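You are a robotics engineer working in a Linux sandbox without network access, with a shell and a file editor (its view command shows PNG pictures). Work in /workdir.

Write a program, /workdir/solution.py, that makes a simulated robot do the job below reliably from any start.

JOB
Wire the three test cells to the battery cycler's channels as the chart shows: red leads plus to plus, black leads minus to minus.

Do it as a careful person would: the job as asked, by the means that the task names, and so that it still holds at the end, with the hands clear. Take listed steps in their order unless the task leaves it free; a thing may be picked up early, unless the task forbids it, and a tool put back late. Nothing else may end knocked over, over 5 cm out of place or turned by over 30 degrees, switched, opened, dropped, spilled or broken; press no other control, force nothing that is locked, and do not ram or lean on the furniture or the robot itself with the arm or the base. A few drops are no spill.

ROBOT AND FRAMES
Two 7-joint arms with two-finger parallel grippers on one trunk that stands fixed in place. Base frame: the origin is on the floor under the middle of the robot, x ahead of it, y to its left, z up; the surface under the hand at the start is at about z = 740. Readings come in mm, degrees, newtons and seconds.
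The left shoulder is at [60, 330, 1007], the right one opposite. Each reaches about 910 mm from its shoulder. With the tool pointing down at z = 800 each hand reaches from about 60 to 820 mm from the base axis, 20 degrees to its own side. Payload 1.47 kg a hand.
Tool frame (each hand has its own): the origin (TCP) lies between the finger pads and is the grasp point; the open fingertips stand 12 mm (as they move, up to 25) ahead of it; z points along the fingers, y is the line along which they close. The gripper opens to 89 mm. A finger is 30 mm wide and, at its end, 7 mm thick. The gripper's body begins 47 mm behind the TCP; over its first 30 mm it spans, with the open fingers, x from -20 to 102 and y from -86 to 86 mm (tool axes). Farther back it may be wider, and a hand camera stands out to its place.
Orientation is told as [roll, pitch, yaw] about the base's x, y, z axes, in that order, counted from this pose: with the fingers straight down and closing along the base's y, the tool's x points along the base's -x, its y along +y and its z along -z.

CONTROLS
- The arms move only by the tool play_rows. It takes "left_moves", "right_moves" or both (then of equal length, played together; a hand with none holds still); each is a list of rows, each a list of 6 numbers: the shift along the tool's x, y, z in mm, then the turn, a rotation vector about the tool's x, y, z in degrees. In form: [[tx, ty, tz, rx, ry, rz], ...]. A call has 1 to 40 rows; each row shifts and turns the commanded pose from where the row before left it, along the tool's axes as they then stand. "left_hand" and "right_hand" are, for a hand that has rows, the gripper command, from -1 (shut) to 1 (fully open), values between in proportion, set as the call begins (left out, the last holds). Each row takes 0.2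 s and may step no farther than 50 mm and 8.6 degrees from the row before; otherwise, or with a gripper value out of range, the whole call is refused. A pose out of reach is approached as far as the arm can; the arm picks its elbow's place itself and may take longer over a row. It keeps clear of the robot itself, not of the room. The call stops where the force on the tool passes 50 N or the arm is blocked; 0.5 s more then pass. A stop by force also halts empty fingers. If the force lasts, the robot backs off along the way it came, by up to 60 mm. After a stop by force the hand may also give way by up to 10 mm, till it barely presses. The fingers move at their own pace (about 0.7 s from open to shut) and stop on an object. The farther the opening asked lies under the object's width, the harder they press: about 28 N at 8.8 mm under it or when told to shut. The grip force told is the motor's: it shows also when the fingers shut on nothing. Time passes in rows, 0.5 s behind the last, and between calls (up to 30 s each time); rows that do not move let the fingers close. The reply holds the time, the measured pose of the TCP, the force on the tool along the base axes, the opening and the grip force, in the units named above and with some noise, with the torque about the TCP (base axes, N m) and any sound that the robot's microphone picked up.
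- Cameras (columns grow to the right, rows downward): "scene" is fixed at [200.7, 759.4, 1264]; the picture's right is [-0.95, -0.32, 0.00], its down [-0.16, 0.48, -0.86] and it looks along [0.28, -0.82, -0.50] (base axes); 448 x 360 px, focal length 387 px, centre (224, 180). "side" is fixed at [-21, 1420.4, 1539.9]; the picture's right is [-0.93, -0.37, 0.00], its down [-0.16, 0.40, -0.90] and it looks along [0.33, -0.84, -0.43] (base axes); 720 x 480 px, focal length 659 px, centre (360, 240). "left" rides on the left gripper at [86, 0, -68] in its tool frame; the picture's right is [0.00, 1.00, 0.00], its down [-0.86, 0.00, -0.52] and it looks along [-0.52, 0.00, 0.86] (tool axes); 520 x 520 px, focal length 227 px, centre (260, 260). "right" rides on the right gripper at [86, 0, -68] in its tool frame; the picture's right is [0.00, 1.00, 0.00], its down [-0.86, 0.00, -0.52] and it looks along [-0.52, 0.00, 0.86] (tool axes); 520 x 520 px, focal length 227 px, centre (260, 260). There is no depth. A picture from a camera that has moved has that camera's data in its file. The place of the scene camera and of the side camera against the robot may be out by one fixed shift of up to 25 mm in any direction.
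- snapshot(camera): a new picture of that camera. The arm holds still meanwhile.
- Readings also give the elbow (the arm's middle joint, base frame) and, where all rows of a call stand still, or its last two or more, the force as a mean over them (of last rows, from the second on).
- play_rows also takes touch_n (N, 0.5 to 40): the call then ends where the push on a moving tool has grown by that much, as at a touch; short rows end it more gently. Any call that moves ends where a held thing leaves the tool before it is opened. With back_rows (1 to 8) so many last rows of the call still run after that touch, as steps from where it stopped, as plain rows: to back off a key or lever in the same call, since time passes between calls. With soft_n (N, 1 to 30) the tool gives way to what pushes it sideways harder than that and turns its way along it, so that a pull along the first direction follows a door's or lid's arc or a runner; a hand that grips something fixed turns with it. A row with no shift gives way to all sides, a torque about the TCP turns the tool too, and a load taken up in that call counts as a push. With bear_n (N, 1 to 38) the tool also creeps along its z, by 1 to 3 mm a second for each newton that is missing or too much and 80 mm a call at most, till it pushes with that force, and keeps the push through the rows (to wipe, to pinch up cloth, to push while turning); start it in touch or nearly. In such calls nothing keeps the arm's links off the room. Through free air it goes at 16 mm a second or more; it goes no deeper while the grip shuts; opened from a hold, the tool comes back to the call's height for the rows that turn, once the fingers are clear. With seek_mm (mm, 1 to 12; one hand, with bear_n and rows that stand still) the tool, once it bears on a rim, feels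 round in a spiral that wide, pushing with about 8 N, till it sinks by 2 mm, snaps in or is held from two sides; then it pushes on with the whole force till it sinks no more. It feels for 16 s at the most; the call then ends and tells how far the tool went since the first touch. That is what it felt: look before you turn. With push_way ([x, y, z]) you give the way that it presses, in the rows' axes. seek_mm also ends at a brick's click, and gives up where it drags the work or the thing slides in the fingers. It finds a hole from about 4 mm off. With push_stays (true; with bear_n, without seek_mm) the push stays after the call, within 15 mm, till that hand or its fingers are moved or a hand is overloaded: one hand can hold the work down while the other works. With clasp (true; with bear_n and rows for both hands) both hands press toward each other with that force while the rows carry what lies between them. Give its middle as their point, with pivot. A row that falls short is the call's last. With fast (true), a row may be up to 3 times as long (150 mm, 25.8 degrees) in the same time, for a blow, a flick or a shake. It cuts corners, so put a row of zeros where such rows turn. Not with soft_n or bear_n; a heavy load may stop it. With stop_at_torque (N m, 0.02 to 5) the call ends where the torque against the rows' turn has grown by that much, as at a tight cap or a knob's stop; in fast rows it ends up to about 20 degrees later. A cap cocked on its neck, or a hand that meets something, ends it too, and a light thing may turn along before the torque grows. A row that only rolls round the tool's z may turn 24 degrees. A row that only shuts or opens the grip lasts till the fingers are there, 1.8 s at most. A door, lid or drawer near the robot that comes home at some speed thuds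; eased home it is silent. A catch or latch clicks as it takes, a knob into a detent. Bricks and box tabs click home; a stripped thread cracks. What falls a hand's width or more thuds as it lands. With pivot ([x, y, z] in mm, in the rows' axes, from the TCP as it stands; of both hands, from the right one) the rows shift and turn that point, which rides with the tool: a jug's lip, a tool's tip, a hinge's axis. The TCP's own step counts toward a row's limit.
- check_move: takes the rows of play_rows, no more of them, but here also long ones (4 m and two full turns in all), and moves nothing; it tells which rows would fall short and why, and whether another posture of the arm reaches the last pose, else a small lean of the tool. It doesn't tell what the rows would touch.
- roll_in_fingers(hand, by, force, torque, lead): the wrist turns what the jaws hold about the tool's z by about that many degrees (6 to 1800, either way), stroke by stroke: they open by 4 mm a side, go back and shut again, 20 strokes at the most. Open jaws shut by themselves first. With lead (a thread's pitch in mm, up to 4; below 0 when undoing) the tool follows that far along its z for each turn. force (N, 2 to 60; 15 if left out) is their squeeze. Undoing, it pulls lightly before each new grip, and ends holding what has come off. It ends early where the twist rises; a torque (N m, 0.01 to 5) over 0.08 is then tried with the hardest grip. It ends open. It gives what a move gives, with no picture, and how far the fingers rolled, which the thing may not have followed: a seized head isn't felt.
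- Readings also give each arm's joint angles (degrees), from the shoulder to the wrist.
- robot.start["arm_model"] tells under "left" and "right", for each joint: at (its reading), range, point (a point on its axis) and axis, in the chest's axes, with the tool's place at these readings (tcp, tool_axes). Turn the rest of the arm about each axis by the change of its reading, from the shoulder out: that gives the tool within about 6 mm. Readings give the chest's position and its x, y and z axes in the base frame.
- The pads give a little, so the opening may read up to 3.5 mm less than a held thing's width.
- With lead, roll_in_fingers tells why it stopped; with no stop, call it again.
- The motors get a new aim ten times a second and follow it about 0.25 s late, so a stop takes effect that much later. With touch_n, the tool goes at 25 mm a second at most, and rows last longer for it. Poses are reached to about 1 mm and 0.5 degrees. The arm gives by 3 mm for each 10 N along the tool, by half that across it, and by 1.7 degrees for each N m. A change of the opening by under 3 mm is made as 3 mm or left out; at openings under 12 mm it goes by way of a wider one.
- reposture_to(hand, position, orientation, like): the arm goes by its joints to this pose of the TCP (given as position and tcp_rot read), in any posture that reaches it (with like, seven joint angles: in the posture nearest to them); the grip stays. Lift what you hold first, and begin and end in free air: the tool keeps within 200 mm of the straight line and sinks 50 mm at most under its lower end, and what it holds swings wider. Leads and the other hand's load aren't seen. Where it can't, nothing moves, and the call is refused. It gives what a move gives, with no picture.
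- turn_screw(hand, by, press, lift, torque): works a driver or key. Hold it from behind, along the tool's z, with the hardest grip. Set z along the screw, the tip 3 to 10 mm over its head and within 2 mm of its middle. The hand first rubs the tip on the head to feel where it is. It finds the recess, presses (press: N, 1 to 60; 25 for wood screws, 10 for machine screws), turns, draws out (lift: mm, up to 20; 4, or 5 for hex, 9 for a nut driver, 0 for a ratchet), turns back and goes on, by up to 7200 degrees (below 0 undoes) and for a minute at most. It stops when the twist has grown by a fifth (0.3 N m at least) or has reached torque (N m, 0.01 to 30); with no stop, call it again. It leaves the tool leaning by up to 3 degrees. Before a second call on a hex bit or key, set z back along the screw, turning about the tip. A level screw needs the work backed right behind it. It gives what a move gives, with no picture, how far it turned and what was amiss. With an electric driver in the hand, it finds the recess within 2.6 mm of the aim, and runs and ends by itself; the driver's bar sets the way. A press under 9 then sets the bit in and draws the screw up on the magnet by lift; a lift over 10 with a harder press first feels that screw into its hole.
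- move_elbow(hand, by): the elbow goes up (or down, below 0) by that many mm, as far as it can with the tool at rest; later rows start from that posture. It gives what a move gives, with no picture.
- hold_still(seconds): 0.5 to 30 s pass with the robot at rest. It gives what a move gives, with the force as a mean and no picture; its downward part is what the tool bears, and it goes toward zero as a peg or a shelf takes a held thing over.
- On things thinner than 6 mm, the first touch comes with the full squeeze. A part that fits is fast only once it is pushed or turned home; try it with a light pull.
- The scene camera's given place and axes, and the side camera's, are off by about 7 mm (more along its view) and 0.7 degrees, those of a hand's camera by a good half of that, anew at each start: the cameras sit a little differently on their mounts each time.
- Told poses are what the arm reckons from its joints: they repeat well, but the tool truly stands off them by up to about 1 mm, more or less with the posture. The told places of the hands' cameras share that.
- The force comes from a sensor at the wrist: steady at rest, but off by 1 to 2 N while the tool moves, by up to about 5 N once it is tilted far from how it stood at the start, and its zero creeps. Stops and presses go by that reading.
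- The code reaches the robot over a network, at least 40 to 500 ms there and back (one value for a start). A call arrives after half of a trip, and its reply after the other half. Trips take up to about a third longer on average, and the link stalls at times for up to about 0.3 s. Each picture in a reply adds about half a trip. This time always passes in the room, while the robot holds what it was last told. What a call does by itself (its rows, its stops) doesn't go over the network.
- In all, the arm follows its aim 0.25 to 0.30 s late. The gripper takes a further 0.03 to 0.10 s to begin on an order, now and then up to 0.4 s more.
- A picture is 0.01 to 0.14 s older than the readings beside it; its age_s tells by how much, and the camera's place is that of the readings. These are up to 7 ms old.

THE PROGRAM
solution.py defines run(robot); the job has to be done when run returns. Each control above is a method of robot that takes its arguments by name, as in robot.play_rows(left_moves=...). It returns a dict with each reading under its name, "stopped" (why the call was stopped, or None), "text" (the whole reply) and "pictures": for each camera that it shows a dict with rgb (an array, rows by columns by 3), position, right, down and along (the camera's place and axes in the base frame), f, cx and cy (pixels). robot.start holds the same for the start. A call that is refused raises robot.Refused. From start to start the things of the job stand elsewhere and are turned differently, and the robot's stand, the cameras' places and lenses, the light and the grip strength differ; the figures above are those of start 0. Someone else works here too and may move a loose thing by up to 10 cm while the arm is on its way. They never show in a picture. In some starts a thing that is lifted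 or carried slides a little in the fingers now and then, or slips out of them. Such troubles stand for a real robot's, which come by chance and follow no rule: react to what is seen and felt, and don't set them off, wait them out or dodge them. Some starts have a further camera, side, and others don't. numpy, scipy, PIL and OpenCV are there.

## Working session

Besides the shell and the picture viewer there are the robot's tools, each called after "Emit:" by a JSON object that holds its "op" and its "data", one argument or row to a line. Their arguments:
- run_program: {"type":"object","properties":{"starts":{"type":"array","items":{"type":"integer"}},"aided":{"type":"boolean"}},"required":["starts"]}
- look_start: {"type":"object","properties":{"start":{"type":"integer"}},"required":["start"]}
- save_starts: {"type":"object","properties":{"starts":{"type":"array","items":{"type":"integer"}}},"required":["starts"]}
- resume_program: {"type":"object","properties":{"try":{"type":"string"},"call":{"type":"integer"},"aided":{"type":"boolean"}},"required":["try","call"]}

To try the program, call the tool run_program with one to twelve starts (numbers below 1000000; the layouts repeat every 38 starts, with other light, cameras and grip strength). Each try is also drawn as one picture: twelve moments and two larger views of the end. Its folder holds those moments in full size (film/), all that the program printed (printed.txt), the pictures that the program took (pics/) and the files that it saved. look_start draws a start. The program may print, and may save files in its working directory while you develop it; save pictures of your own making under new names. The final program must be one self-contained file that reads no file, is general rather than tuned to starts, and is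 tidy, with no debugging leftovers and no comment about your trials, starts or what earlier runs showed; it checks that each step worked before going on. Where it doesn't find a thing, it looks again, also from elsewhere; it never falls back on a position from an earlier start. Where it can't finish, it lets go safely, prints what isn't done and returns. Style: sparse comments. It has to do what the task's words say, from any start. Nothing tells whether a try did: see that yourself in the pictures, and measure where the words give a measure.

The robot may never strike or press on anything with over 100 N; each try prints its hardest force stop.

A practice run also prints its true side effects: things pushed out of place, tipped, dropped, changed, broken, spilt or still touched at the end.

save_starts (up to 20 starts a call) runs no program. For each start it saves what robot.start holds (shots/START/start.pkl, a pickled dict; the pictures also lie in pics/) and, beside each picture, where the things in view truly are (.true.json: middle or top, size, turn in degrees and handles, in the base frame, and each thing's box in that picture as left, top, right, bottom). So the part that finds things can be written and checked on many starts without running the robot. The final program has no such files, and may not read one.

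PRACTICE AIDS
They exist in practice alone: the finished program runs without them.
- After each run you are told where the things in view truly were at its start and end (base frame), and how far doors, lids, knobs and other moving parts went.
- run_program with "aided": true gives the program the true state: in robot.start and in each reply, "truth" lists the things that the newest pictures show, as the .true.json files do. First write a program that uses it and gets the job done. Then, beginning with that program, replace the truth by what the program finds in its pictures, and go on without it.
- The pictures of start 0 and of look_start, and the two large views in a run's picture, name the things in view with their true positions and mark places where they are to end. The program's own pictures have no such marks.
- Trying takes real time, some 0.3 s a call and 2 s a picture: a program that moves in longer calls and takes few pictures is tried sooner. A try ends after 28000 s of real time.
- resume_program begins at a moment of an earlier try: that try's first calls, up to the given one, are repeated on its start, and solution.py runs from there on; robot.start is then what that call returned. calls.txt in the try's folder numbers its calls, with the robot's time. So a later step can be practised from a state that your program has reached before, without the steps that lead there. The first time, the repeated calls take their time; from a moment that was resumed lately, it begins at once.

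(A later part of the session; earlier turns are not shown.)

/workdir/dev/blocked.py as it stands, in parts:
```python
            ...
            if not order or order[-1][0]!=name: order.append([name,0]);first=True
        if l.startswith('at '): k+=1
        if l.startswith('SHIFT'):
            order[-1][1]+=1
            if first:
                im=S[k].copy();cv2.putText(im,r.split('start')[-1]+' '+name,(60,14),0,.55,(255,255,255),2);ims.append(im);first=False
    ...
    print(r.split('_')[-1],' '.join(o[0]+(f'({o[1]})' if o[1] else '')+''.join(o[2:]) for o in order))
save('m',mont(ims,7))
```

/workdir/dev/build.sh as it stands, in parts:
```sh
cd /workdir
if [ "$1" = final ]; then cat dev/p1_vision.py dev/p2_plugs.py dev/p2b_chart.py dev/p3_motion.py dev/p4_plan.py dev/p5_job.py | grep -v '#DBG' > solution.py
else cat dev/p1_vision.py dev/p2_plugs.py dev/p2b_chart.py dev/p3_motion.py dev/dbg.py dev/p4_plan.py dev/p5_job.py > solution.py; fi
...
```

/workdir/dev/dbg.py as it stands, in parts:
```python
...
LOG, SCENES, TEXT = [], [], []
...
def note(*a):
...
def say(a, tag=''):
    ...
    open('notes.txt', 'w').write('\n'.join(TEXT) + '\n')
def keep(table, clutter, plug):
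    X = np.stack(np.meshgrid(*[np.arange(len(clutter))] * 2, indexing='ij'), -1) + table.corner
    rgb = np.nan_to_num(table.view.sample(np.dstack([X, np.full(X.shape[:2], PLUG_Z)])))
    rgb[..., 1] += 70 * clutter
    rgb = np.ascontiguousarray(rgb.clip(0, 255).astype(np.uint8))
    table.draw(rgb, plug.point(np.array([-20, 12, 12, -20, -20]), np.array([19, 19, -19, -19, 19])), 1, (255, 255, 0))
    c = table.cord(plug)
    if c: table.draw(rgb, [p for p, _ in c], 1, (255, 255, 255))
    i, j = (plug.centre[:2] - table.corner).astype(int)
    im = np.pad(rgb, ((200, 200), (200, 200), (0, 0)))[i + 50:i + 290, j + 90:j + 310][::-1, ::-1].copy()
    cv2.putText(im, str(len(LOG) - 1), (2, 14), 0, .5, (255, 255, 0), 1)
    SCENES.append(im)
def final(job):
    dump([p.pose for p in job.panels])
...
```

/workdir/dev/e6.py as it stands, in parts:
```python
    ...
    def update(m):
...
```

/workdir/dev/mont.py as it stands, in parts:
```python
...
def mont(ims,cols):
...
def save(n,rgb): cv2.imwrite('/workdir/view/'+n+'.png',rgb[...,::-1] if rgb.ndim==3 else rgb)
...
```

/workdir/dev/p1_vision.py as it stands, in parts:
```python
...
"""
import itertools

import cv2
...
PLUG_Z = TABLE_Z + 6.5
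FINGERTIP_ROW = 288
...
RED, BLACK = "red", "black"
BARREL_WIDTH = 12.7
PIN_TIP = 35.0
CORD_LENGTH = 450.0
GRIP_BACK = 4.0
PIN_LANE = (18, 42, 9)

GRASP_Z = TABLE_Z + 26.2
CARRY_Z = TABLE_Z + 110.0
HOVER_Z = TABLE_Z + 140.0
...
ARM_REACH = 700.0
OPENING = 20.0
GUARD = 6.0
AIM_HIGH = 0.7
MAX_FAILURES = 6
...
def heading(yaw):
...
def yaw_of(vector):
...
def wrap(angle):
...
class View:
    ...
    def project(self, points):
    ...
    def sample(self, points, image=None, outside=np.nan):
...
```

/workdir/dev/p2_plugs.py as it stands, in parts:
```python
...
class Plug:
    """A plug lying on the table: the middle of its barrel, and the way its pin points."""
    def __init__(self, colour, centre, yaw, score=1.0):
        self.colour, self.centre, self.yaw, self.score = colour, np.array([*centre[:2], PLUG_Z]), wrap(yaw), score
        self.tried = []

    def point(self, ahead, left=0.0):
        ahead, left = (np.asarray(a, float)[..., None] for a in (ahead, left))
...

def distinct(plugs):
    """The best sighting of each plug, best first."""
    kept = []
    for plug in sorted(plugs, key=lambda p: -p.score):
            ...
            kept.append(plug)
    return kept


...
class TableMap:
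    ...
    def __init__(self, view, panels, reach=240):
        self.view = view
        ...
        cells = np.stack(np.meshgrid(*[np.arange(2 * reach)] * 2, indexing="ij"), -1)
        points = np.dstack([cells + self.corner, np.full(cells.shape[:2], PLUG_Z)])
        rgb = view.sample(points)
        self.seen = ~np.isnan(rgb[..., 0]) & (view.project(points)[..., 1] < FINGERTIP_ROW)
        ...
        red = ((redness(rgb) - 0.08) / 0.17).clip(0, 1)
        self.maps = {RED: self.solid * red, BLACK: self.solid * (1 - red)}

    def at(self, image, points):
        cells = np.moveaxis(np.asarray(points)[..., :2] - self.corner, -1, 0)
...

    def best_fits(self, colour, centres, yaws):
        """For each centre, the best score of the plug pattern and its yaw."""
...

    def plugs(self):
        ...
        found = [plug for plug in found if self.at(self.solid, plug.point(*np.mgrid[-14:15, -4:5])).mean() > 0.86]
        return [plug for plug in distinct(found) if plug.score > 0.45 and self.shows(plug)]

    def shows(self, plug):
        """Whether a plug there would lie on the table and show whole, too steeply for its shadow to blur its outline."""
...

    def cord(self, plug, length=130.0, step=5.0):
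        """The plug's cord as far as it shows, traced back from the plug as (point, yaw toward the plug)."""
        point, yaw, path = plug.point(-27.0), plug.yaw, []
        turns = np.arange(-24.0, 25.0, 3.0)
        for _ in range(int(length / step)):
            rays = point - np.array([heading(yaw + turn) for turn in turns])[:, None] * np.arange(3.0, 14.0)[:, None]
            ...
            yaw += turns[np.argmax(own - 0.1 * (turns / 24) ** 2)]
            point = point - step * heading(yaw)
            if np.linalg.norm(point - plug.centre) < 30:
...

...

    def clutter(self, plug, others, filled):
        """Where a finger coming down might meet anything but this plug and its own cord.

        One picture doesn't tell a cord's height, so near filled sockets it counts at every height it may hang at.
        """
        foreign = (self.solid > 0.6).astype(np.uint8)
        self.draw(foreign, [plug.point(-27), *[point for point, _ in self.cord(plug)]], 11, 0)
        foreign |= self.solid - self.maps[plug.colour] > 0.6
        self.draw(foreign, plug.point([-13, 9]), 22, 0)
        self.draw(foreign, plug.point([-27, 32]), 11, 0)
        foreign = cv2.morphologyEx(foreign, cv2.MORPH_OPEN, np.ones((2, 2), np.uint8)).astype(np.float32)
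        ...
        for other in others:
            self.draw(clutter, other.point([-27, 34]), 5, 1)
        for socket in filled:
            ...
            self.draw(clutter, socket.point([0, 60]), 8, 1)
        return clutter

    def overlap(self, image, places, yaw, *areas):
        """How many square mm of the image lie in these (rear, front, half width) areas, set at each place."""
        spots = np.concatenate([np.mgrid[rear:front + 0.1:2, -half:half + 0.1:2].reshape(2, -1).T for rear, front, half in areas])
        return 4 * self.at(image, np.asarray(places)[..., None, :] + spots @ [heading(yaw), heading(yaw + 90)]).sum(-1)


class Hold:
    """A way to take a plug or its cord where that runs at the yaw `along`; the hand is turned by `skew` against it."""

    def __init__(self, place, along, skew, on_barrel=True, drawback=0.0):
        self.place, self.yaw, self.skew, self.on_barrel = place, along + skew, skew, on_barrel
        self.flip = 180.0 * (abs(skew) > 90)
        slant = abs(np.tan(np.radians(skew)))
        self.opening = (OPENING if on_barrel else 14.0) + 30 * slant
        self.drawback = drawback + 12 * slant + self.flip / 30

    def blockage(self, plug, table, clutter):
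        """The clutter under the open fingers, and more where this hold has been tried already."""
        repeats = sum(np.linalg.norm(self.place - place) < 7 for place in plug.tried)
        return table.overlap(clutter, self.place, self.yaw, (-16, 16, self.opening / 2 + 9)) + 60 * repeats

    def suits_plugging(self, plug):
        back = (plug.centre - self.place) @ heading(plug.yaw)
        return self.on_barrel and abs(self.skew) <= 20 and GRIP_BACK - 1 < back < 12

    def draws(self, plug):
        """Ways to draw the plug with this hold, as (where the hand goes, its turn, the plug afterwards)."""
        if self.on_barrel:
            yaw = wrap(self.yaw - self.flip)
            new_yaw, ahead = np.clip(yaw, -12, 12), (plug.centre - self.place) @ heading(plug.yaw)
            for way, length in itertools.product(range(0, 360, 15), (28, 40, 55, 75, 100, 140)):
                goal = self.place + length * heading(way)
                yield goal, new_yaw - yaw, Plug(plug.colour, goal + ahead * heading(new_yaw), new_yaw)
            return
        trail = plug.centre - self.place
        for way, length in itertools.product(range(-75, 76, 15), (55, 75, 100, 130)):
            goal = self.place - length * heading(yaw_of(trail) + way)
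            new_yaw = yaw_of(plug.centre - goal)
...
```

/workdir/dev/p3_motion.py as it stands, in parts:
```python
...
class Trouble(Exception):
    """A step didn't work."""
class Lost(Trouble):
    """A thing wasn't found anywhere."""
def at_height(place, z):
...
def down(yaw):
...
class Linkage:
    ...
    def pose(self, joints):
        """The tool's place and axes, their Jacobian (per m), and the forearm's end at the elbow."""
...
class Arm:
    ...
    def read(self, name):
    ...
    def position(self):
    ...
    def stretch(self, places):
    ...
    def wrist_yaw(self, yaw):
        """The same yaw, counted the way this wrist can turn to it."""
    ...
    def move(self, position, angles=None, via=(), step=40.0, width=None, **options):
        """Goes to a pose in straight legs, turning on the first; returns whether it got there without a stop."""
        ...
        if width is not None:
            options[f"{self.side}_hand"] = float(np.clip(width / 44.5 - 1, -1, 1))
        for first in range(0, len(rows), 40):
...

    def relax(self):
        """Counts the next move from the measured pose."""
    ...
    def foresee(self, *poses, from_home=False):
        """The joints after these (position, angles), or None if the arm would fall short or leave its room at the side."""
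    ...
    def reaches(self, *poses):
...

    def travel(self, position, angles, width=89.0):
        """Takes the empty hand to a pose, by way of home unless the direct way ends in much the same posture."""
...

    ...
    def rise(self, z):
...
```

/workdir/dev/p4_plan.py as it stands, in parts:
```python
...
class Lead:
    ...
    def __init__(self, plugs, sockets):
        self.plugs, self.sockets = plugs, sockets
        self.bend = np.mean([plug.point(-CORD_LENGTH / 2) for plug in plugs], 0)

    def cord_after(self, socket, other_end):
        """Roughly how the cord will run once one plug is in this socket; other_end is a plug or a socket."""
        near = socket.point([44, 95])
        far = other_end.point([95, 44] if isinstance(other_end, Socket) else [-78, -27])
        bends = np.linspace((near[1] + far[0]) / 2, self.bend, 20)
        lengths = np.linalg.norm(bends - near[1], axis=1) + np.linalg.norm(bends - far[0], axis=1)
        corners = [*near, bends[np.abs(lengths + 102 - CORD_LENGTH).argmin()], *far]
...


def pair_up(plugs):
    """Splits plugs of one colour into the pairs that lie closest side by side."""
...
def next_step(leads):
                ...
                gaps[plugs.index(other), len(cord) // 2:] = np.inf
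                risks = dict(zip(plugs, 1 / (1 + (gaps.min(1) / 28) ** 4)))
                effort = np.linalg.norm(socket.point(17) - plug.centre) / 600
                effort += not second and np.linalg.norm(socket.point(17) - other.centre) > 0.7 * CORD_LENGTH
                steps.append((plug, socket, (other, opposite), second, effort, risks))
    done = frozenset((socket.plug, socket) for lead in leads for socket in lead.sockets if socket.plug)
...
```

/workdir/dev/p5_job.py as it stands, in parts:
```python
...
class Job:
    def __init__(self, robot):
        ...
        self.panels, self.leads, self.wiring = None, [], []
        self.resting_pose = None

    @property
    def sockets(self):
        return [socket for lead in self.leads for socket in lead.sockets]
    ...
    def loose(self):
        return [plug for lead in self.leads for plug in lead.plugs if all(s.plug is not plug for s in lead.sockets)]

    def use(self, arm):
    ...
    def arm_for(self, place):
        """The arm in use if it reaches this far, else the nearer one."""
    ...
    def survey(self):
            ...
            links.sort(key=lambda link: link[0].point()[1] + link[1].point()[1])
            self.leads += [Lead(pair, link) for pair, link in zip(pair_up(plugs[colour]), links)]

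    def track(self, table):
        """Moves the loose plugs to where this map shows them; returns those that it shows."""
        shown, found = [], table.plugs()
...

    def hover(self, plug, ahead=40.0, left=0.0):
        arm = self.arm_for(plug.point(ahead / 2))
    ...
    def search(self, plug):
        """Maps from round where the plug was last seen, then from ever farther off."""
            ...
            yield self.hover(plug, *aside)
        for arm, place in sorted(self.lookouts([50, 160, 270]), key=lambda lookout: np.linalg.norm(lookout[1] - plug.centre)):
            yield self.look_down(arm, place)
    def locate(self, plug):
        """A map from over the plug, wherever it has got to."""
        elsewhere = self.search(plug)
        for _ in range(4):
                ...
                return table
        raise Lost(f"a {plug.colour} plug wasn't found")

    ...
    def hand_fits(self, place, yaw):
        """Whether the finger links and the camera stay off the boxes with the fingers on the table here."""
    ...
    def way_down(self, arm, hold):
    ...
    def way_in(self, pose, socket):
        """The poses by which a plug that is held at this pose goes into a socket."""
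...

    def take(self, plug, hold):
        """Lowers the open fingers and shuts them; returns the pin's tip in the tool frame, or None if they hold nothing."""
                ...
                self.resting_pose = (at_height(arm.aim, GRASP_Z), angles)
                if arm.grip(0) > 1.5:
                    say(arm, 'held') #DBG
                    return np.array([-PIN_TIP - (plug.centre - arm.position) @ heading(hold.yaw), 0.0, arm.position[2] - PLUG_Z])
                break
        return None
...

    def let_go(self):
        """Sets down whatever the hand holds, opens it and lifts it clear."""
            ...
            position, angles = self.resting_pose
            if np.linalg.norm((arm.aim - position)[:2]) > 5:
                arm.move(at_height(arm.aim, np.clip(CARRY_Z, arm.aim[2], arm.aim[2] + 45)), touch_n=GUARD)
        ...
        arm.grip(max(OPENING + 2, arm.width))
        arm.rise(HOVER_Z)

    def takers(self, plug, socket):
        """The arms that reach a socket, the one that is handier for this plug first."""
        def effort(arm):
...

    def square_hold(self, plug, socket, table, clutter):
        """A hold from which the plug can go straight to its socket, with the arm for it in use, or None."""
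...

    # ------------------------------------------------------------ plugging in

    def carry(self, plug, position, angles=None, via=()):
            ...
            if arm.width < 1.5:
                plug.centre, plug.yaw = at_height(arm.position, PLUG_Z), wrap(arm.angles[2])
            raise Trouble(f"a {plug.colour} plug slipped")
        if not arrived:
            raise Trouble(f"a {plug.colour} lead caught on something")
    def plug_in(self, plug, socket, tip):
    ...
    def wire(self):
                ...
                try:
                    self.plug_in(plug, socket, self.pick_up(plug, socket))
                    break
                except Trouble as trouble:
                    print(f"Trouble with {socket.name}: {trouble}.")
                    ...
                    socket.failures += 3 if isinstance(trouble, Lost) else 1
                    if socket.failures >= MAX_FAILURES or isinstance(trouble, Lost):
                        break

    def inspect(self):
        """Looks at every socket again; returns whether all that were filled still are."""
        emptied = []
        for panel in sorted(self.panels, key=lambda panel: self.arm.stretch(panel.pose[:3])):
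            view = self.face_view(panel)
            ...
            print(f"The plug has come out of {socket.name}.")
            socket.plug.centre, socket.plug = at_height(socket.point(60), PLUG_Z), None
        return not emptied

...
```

View /workdir/view/c.png

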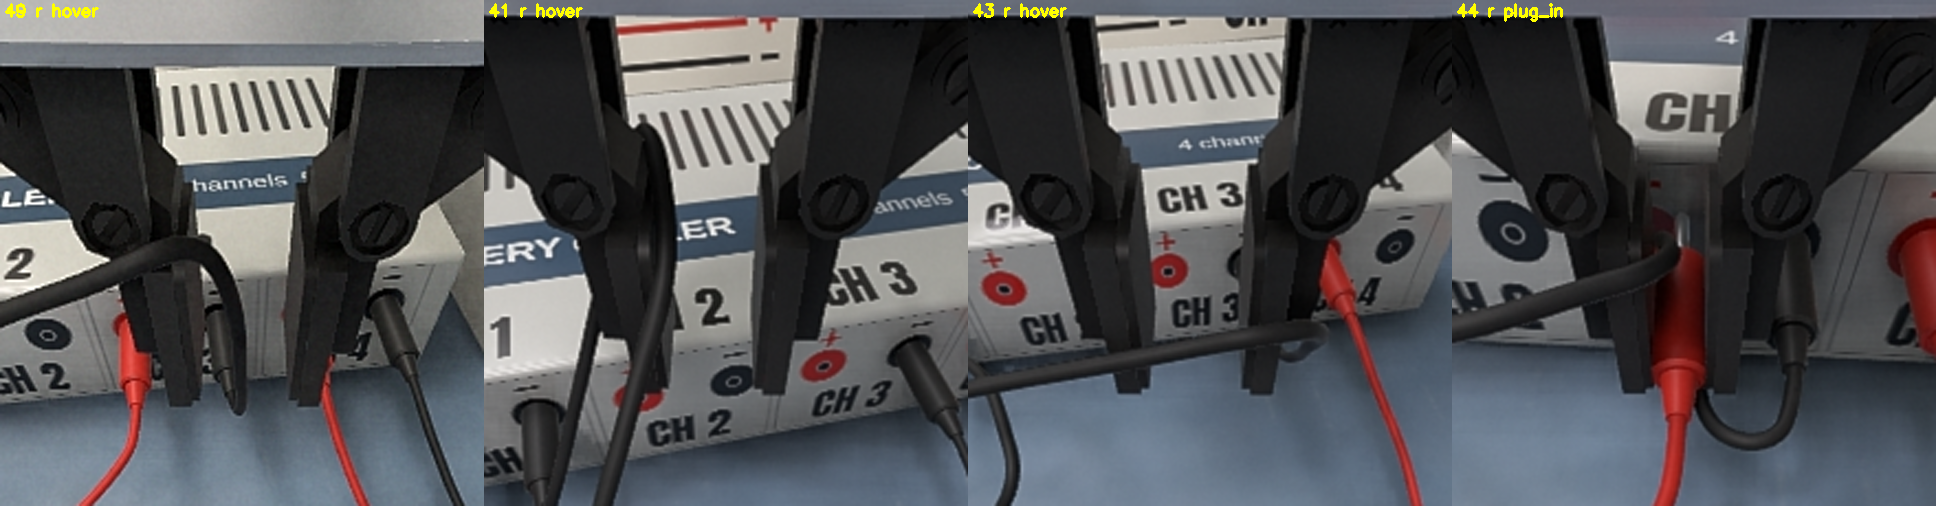

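```bash
cd /workdir/dev && python3 - <<'EOF'
s=open('p2_plugs.py').read()
def rep(a,b,cnt=1):
    global s
    assert s.count(a)>=1,a
    s=s.replace(a,b)
rep('''        self.tried = []

    def point''','''        self.lead, self.tried = None, []

    def point''')
rep('''def distinct(plugs):''','''def gap(a, b):
    return float(np.linalg.norm((a - b)[..., :2]))


def distinct(plugs):''')
rep('''        points = np.dstack([cells + self.corner, np.full(cells.shape[:2], PLUG_Z)])
''','''        self.points = points = np.dstack([cells + self.corner, np.full(cells.shape[:2], PLUG_Z)])
''')
rep('''        self.maps = {RED: self.solid * red, BLACK: self.solid * (1 - red)}
''','''        self.maps = {RED: self.solid * red, BLACK: self.solid * (1 - red)}
        self.clutter = None
''')
rep('''    def best_fits(''','''    def extend(self, other):
        """Fills in what only another map shows."""
        new = ~self.seen & (other.at(other.seen, self.points) > 0.99)
        for mine, theirs in zip((self.solid, *self.maps.values()), (other.solid, *other.maps.values())):
            mine[new] = other.at(theirs, self.points[new])
        self.seen |= new

    def best_fits(''')
rep("plug.score > 0.45 and","plug.score > 0.4 and")
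rep('def cord(self, plug, length=130.0, step=5.0):','def cord(self, plug):')
rep("for _ in range(int(length / step)):","for _ in range(int(CORD_LENGTH / 2 / TRACE_STEP)):")
rep("point = point - step * heading(yaw)","point = point - TRACE_STEP * heading(yaw)")
rep('''    def clutter(self, plug, others, filled):
        """Where a finger coming down might meet anything but this plug and its own cord.
''','''    def mark_clutter(self, plug, others, filled):
        """Marks where a finger coming down might meet anything but this plug and its own cord.
''')
rep('''        return clutter

    def overlap(self, image, places, yaw, *areas):
        """How many square mm of the image lie in these (rear, front, half width) areas, set at each place."""
        spots = np.concatenate([np.mgrid[rear:front + 0.1:2, -half:half + 0.1:2].reshape(2, -1).T for rear, front, half in areas])
        return 4 * self.at(image, np.asarray(places)[..., None, :] + spots @ [heading(yaw), heading(yaw + 90)]).sum(-1)
''','''        self.clutter = clutter

    def overlap(self, places, yaw, area, unseen=0.0):
        """The square mm of clutter in a (rear, front, half width) area set at each place; what isn't seen may count too."""
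        rear, front, half = area
        spots = np.mgrid[rear:front + 0.1:2, -half:half + 0.1:2].reshape(2, -1).T
        points = np.asarray(places)[..., None, :] + spots @ [heading(yaw), heading(yaw + 90)]
        return 4 * np.maximum(self.at(self.clutter, points), unseen and unseen * (1 - self.at(self.seen, points))).sum(-1)
''')
s=s[:s.index('class Hold:')]+'''class Hold:
    """A way to take a plug, or its cord `arc` behind it, where that runs at the yaw `along`; the hand is turned by `skew`."""

    def __init__(self, plug, place, along, skew, arc=0.0):
        self.plug, self.place, self.yaw, self.skew, self.arc = plug, place, along + skew, skew, arc
        self.ahead = (place - plug.centre) @ heading(plug.yaw)
        self.flip = 180.0 * (abs(skew) > 90)
        slant = abs(np.tan(np.radians(skew)))
        self.opening = (14.0 if arc else OPENING) + 30 * slant
        self.drawback = (20 + arc / 6 if arc else abs(self.ahead + GRIP_BACK) / 2) + 12 * slant + self.flip / 30

    def blockage(self, table):
        """The clutter under the open fingers, and more where this hold has been tried already."""
        repeats = sum(gap(self.place, place) < (20 if self.arc else 7) for place in self.plug.tried)
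        return table.overlap(self.place, self.yaw, (-16, 16, self.opening / 2 + 9), unseen=0.5) + 60 * repeats

    def suits_plugging(self):
        return not self.arc and abs(self.skew) <= 20 and GRIP_BACK - 1 < -self.ahead < 12

    def draws(self):
        """Ways to draw the plug with this hold, as (where the hand goes, its turn, the plug afterwards)."""
        plug, yaw = self.plug, wrap(self.yaw - self.flip)
        for way, length in itertools.product(range(0, 360, 15), (28, 40, 55, 75, 100, 140)):
            goal = self.place + length * heading(way)
            if not self.arc:
                new_yaw = np.clip(yaw, -12, 12)
                yield goal, new_yaw - yaw, Plug(plug.colour, goal - self.ahead * heading(new_yaw), new_yaw)
            elif gap(goal, plug.centre) > self.arc + 35:
                new_yaw = yaw_of(plug.centre - goal)
                yield goal, 0.0, Plug(plug.colour, goal + self.arc * heading(new_yaw), new_yaw)
'''
open('p2_plugs.py','w').write(s)

s=open('p1_vision.py').read()
rep('''PIN_LANE = (18, 42, 9)
''','''BOOT_END = 27.0
TRACE_STEP = 5.0
PIN_LANE = (18, 42, 9)
''')
open('p1_vision.py','w').write(s)
s=open('p2_plugs.py').read()
s=s.replace("plug.point(-27.0)","plug.point(-BOOT_END)").replace("plug.point(-27)","plug.point(-BOOT_END)").replace("point([-27, 32])","point([-BOOT_END, 32])").replace("point([-27, 34])","point([-BOOT_END, 34])")
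open('p2_plugs.py','w').write(s)

s=open('p4_plan.py').read()
rep('''        self.bend = np.mean([plug.point(-CORD_LENGTH / 2) for plug in plugs], 0)
''','''        self.bend = np.mean([plug.point(-CORD_LENGTH / 2) for plug in plugs], 0)
        for plug in plugs:
            plug.lead = self

    @property
    def loose(self):
        return [plug for plug in self.plugs if all(socket.plug is not plug for socket in self.sockets)]
''')
rep("[-78, -27]","[-78, -BOOT_END]")
rep('''(gaps.min(1) / 28) ** 4)))
                effort = np.linalg.norm(socket.point(17) - plug.centre) / 600
                effort += not second and np.linalg.norm(socket.point(17) - other.centre) > 0.7 * CORD_LENGTH
''','''(gaps.min(1) / (34 if second else 28)) ** 4)))
                # A first end that is carried far drags the other end along, under or over whatever lies there.
                drag = 0.0 if second else max(gap(socket.point(17), other.centre) - 150, 0) / 60
                effort = gap(socket.point(17), plug.centre) / 600 + drag
''')
open('p4_plan.py','w').write(s)

s=open('p5_job.py').read()
rep('''        self.resting_pose = None

    @property
    def sockets''','''        self.expected, self.sightings, self.shown = {}, [], []
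        self.resting_pose = None

    @property
    def sockets''')
rep('''for lead in self.leads for plug in lead.plugs if all(s.plug is not plug for s in lead.sockets)]''','''for lead in self.leads for plug in lead.loose]''')
rep('''zip(pair_up(plugs[colour]), links)]
''','''zip(pair_up(plugs[colour]), links)]
        for plug in self.loose:
            self.expect(plug, 15)
''')
a=s.index('    def track(self, table):'); b=s.index('    def hover(')
s=s[:a]+'''    def expect(self, plug, slack):
        """Notes that a plug should lie within about `slack` of its place, and that other plugs may have stirred."""
        self.expected.update({other: (other.centre, other.yaw, 15) for other in self.shown})
        self.expected[plug] = (plug.centre, plug.yaw, slack)
        self.sightings, self.shown = [], []

    def track(self, table):
        """Matches the loose plugs with all that has shown since anything was moved; returns those in this map."""
        def oddness(plug, sighting):
            centre, _, slack = self.expected[plug]
            return 1.5 * np.log1p((gap(centre, sighting.centre) / slack) ** 2) + 2 * np.log(slack)

        found = [new for new in table.plugs()
                 if new.score > 0.5 or any(old.colour == new.colour and gap(old.centre, new.centre) < 15 for old in self.loose)]
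        self.sightings = found + [old for old in self.sightings
                                  if not table.shows(old) and all(gap(old.centre, new.centre) > 12 for new in found)]
        matches = {}
        for colour in (RED, BLACK):
            known, seen = ([plug for plug in plugs if plug.colour == colour] for plugs in (self.loose, self.sightings))
            costs = np.reshape([oddness(*pair) for pair in itertools.product(known, seen)], (len(known), len(seen)))
            matches.update({known[i]: seen[j] for i, j in zip(*linear_sum_assignment(costs))})
        for plug in self.loose:
            if plug in matches and gap(plug.centre, matches[plug].centre) > 20: note('moved', plug.colour, plug.centre, matches[plug].centre, matches[plug].yaw, matches[plug].score * 100) #DBG
            plug.centre, plug.yaw = (matches[plug].centre, matches[plug].yaw) if plug in matches else self.expected[plug][:2]
        self.shown = list(matches)
        return [plug for plug in matches if matches[plug] in found]

    def missing(self, plug):
        """The plug until it has shown; then, if it has strayed, those near it that it might be mistaken for."""
        if plug not in self.shown:
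            return [plug]
        strayed = gap(plug.centre, self.expected[plug][0]) > 25
        return [other for other in self.loose if strayed and other not in self.shown and other.lead is not plug.lead
                and other.colour == plug.colour and gap(other.centre, plug.centre) < 200]

'''+s[b:]
rep("key=lambda lookout: np.linalg.norm(lookout[1] - plug.centre))","key=lambda lookout: gap(lookout[1], plug.centre))")
a=s.index('        elsewhere = self.search(plug)'); b=s.index('        raise Lost(')
s=s[:a]+'''        searches = {other: self.search(other) for other in self.loose}
        for _ in range(4):
            aimed, table = plug.centre, self.hover(plug)
            here = self.track(table)
            while (missing := self.missing(plug)) and (further := next(searches[missing[0]], None)):
                table, here = further, self.track(further)
            if plug not in self.shown:
                break
            if plug in here and gap(plug.centre, aimed) < 30:
                return table
'''+s[b:]
a=s.index('    def take(self, plug, hold):'); b=s.index('    def let_go(')
s=s[:a]+'''    def take(self, hold):
        """Lowers the open fingers and shuts them; returns the pin's tip in the tool frame, or None without a clean hold."""
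        arm, angles = self.arm, down(self.arm.wrist_yaw(hold.yaw))
        self.expect(hold.plug, 20)
        arm.move(at_height(hold.place, CARRY_Z - 20), angles, via=[at_height(hold.place, HOVER_Z)], width=hold.opening)
        arm.relax()
        for _ in range(2):
            arm.move(at_height(hold.place, GRASP_Z - (1 if hold.arc else 0)), angles, touch_n=4.0)
            say(arm, 'down') #DBG
            if arm.position[2] < GRASP_Z + 1.8:
                break
        # Fingertips that have come down on a cord still reach a barrel, but not another cord.
        if arm.position[2] > GRASP_Z + (1.8 if hold.arc else 3.5):
            return None
        self.resting_pose = (at_height(arm.aim, GRASP_Z), angles)
        arm.grip(0) #DBG
        say(arm, 'held') #DBG
        if not 1.5 < arm.grip(0) < BARREL_WIDTH + 1.5:
            return None
        return np.array([-PIN_TIP - (hold.plug.centre - arm.position) @ heading(hold.yaw), 0.0, arm.position[2] - PLUG_Z])

    def holds_barrel(self):
        return abs(self.arm.width - BARREL_WIDTH) < 1.0

    def draw_cost(self, table, taker, hold, goal, turn, after):
        grip, shares = after.point(-GRIP_BACK), np.linspace(0.2, 1, 5)
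        way = hold.place + shares[:, None] * (goal - hold.place)
        if not all(self.hand_fits(place, hold.yaw + share * turn) for place, share in zip(way, shares)):
            return np.inf
        cost = gap(goal, hold.place) / 4 + table.overlap(way, hold.yaw, (-16, 16, 17)).mean() / 4
        cost += sum(table.overlap(grip, after.yaw, area, unseen=1.0) for area in ((-16, 16, 19), PIN_LANE)) / (4 if hold.arc else 1)
        cost += table.overlap(grip, after.yaw, (-30, 50, 32)) / 6 + abs(after.yaw) / 2
        cost += 200 * (not self.hand_fits(after.point(30), after.yaw))
        cost += 10 * max(taker.stretch(grip) - ARM_REACH + 25, 0)
        for socket in hold.plug.lead.sockets:
            cost += 3 * max(gap(goal, socket.point(44)) + hold.arc - CORD_LENGTH + 20, 0) * bool(socket.plug)
        face = min(panel.pose[0] for panel in self.panels)
        return cost + 3 * max(face - 240 - grip[0], face - 330 - goal[0], 0)

    def plan_draw(self, plug, table, taker):
        """The best (hold, goal, turn, plug afterwards) to draw a plug to a clear place where `taker` can pick it up."""
        arm, plans = self.arm, []
        spots = [(plug.point(ahead), plug.yaw, 0.0) for ahead in (-GRIP_BACK, -11, 6, 16, 24, -17, -24)]
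        spots += [(point, yaw, BOOT_END + TRACE_STEP * i) for i, (point, yaw) in enumerate(table.cord(plug), 1)][2:-3:2]
        holds = [Hold(plug, place, along, skew, arc) for place, along, arc in spots for skew in (0, 20, -20, 40, -40, 180)]
        costs = {hold: hold.drawback + hold.blockage(table) for hold in holds if self.hand_fits(hold.place, hold.yaw)}
        for hold in sorted(costs, key=costs.get):
            if plans and costs[hold] > min(cost for cost, *_ in plans) + 10:
                break
            if any(hold.place is other.place for _, other, *_ in plans) or arm.foresee(*self.way_down(arm, hold)) is None:
                continue
            draws = [(costs[hold] + self.draw_cost(table, taker, hold, *draw), hold, *draw) for draw in hold.draws()]
            plans += sorted(draws, key=lambda plan: plan[0])[:12:3]
        for cost, hold, goal, turn, after in sorted(plans, key=lambda plan: plan[0]):
            way = self.way_down(arm, hold)
            if cost < np.inf and arm.reaches(*way, (at_height(goal, GRASP_Z), way[-1][1] + down(turn))):
                note('SHIFT', plug.colour, plug.centre, plug.yaw, 'hold', hold.place, hold.yaw, hold.opening, hold.arc, float(hold.blockage(table)), 'goal', goal, turn, float(cost), 'after', after.centre); keep(table, plug, hold, goal, after) #DBG
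                return hold, goal, turn, after
        raise Trouble(f"a {plug.colour} plug can't be reached")

    def draw(self, hold, goal, turn, after):
        """Draws what the fingers hold over the table; returns whether it got to the goal."""
        arm, plug = self.arm, hold.plug
        arm.move(at_height(arm.aim, GRASP_Z + 7), touch_n=GUARD)
        arrived = arm.move(at_height(goal, arm.aim[2]), down(arm.wrist_yaw(hold.yaw) + turn), touch_n=GUARD)
        say(arm, 'drawn') #DBG
        share = gap(arm.aim, hold.place) / gap(goal, hold.place)
        plug.centre, plug.yaw = plug.centre + share * (after.centre - plug.centre), after.yaw
        self.expect(plug, 60 if hold.arc else 25)
        self.resting_pose = (at_height(arm.aim, GRASP_Z), arm.aim_angles)
        return arrived

'''+s[b:]
rep("if np.linalg.norm((arm.aim - position)[:2]) > 5:","if gap(arm.aim, position) > 5:")
rep('''        arm.rise(HOVER_Z)

    def takers''','''        arm.rise(HOVER_Z)
        arm.grip(FULLY_OPEN)  # sheds any cord that hangs on a pad

    def takers''')
a=s.index('    def square_hold('); b=s.index('    # ------------------------------------------------------------ plugging in')
s=s[:a]+'''    def square_hold(self, plug, socket, table):
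        """A hold from which the plug can go straight to its socket, with the arm for it in use, or None."""
        holds = [Hold(plug, plug.point(-back), plug.yaw, skew) for back in (GRIP_BACK, 11) for skew in (0, 15, -15)]
        in_lane = table.overlap(holds[0].place, plug.yaw, PIN_LANE)
        note('at', plug.colour, plug.centre, plug.yaw, 'blocked', float(holds[0].blockage(table)), float(in_lane)) #DBG
        for arm, hold in itertools.product(self.takers(plug, socket), holds):
            way = self.way_down(arm, hold)
            way += self.way_in(way[-1], socket)
            if hold.blockage(table) + in_lane < 10 and self.hand_fits(hold.place, hold.yaw):
                if arm.foresee(*way) is not None and self.use(arm).reaches(*way):
                    return hold
        return None

    def pick_up(self, plug, socket):
        """Takes the plug by its barrel, clear of other cords; returns its pin's tip in the tool frame."""
        others = [other for other in self.loose if other is not plug]
        for _ in range(7):
            taker = self.takers(plug, socket)[0]
            self.use(taker if taker.stretch(plug.centre) < ARM_REACH else self.arm_for(plug.centre))
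            table = self.locate(plug)
            table.mark_clutter(plug, others, self.filled)
            if hold := self.square_hold(plug, socket, table):
                tip = self.take(hold)
                if tip is not None and self.holds_barrel():
                    return tip
                say(self.arm, 'BAD GRIP') #DBG
            else:
                point, yaw = (table.cord(plug) or [(plug.point(-80), plug.yaw)])[-1]
                table.extend(self.hover(Plug(plug.colour, point, yaw), ahead=20))
                table.mark_clutter(plug, others, self.filled)
                hold, *draw = self.plan_draw(plug, table, taker)
                tip = self.take(hold)
                if tip is not None and self.draw(hold, *draw) and hold.suits_plugging() and self.holds_barrel():
                    if self.arm.reaches(*self.way_in(self.resting_pose, socket)):
                        return tip
            plug.tried.append(hold.place)
            self.let_go()
        raise Trouble(f"a {plug.colour} plug couldn't be got clear of the cords")

'''+s[b:]
rep('''at_height(arm.position, PLUG_Z), wrap(arm.angles[2])
''','''at_height(arm.position, PLUG_Z), wrap(arm.angles[2])
                self.expect(plug, 60)
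''')
rep('''                    self.plug_in(plug, socket, self.pick_up(plug, socket))
                    break
''','''                    self.plug_in(plug, socket, self.pick_up(plug, socket))
                    break
''')
rep('''                    if socket.failures >= MAX_FAILURES or isinstance(trouble, Lost):
                        break
''','''                    if socket.failures >= MAX_FAILURES or isinstance(trouble, Lost):
                        break
            for other_end in plug.lead.loose if socket.plug else ():
                self.expect(other_end, 40)
                with contextlib.suppress(Lost):
                    self.locate(other_end)
''')
rep('''            socket.plug.centre, socket.plug = at_height(socket.point(60), PLUG_Z), None
''','''            socket.plug.centre = at_height(socket.point(60), PLUG_Z)
            self.expect(socket.plug, 80)
            socket.plug = None
''')
open('p5_job.py','w').write(s)

s=open('p1_vision.py').read()
rep("import itertools\n","import contextlib\nimport itertools\n")
rep("OPENING = 20.0\n","OPENING = 20.0\nFULLY_OPEN = 89.0\n")
open('p1_vision.py','w').write(s)
s=open('p3_motion.py').read()
rep("width=89.0","width=FULLY_OPEN"); rep("width / 44.5 - 1","2 * width / FULLY_OPEN - 1")
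open('p3_motion.py','w').write(s)

s=open('dbg.py').read()
a=s.index('def keep(');b=s.index('def final(')
s=s[:a]+'''def keep(table, plug, hold, goal, after):
    rgb = np.nan_to_num(table.view.sample(table.points))
    far = table.seen & ((rgb.sum(-1) == 0) | (table.view.project(table.points)[..., 1] >= FINGERTIP_ROW))
    rgb[far] = (130 - 110 * table.solid[far, None]) * [1, 1.1, 1.2] + table.maps[RED][far, None] * [200, 0, 0]
    rgb[..., 1] += 60 * table.clutter
    rgb = np.ascontiguousarray(rgb.clip(0, 255).astype(np.uint8))
    h = Plug(RED, hold.place, hold.yaw); w = hold.opening / 2 + 7
    table.draw(rgb, h.point(np.array([-15, 15, 15, -15, -15]), np.array([w, w, -w, -w, w])), 1, (255, 255, 0))
    table.draw(rgb, [hold.place, goal], 1, (255, 255, 0))
    table.draw(rgb, after.point([-17, 35]), 2, (0, 255, 255))
    c = table.cord(plug)
    if c: table.draw(rgb, [plug.point(20)] + [p for p, _ in c], 1, (255, 255, 255))
    i, j = (plug.centre[:2] - table.corner).astype(int)
    im = np.pad(rgb, ((300, 300), (300, 300), (0, 0)))[i + 70:i + 380, j + 170:j + 430][::-1, ::-1].copy()
    cv2.putText(im, str(len(LOG) - 1), (2, 14), 0, .5, (255, 255, 0), 1)
    SCENES.append(im)
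'''+s[b:]
open('dbg.py','w').write(s)
s=open('blocked.py').read()
s=s.replace("if l.startswith('at '): k+=1\n        if l.startswith('SHIFT'):","if l.startswith('SHIFT'):\n            k+=1").replace("if first:","if first or len(sys.argv)>2 and r.split('start')[-1] in sys.argv[2:]:").replace("save('m',mont(ims,7))","save('m',mont(ims,7))")
open('blocked.py','w').write(s)
EOF
cd .. && sed -i '/arm.grip(0) #DBG/d' dev/p5_job.py && python3 - <<'EOF'
s=open('/workdir/dev/p5_job.py').read()
s=s.replace('''        say(arm, 'held') #DBG
        if not 1.5 < arm.grip(0) < BARREL_WIDTH + 1.5:
''','''        arm.grip(0)
        say(arm, 'held') #DBG
        if not 1.5 < arm.width < BARREL_WIDTH + 1.5:
''')
open('/workdir/dev/p5_job.py','w').write(s)
EOF
sh dev/build.sh && python3 -m pyflakes solution.py 2>&1 | head
```

```text
python3.13: No module named pyflakes
```

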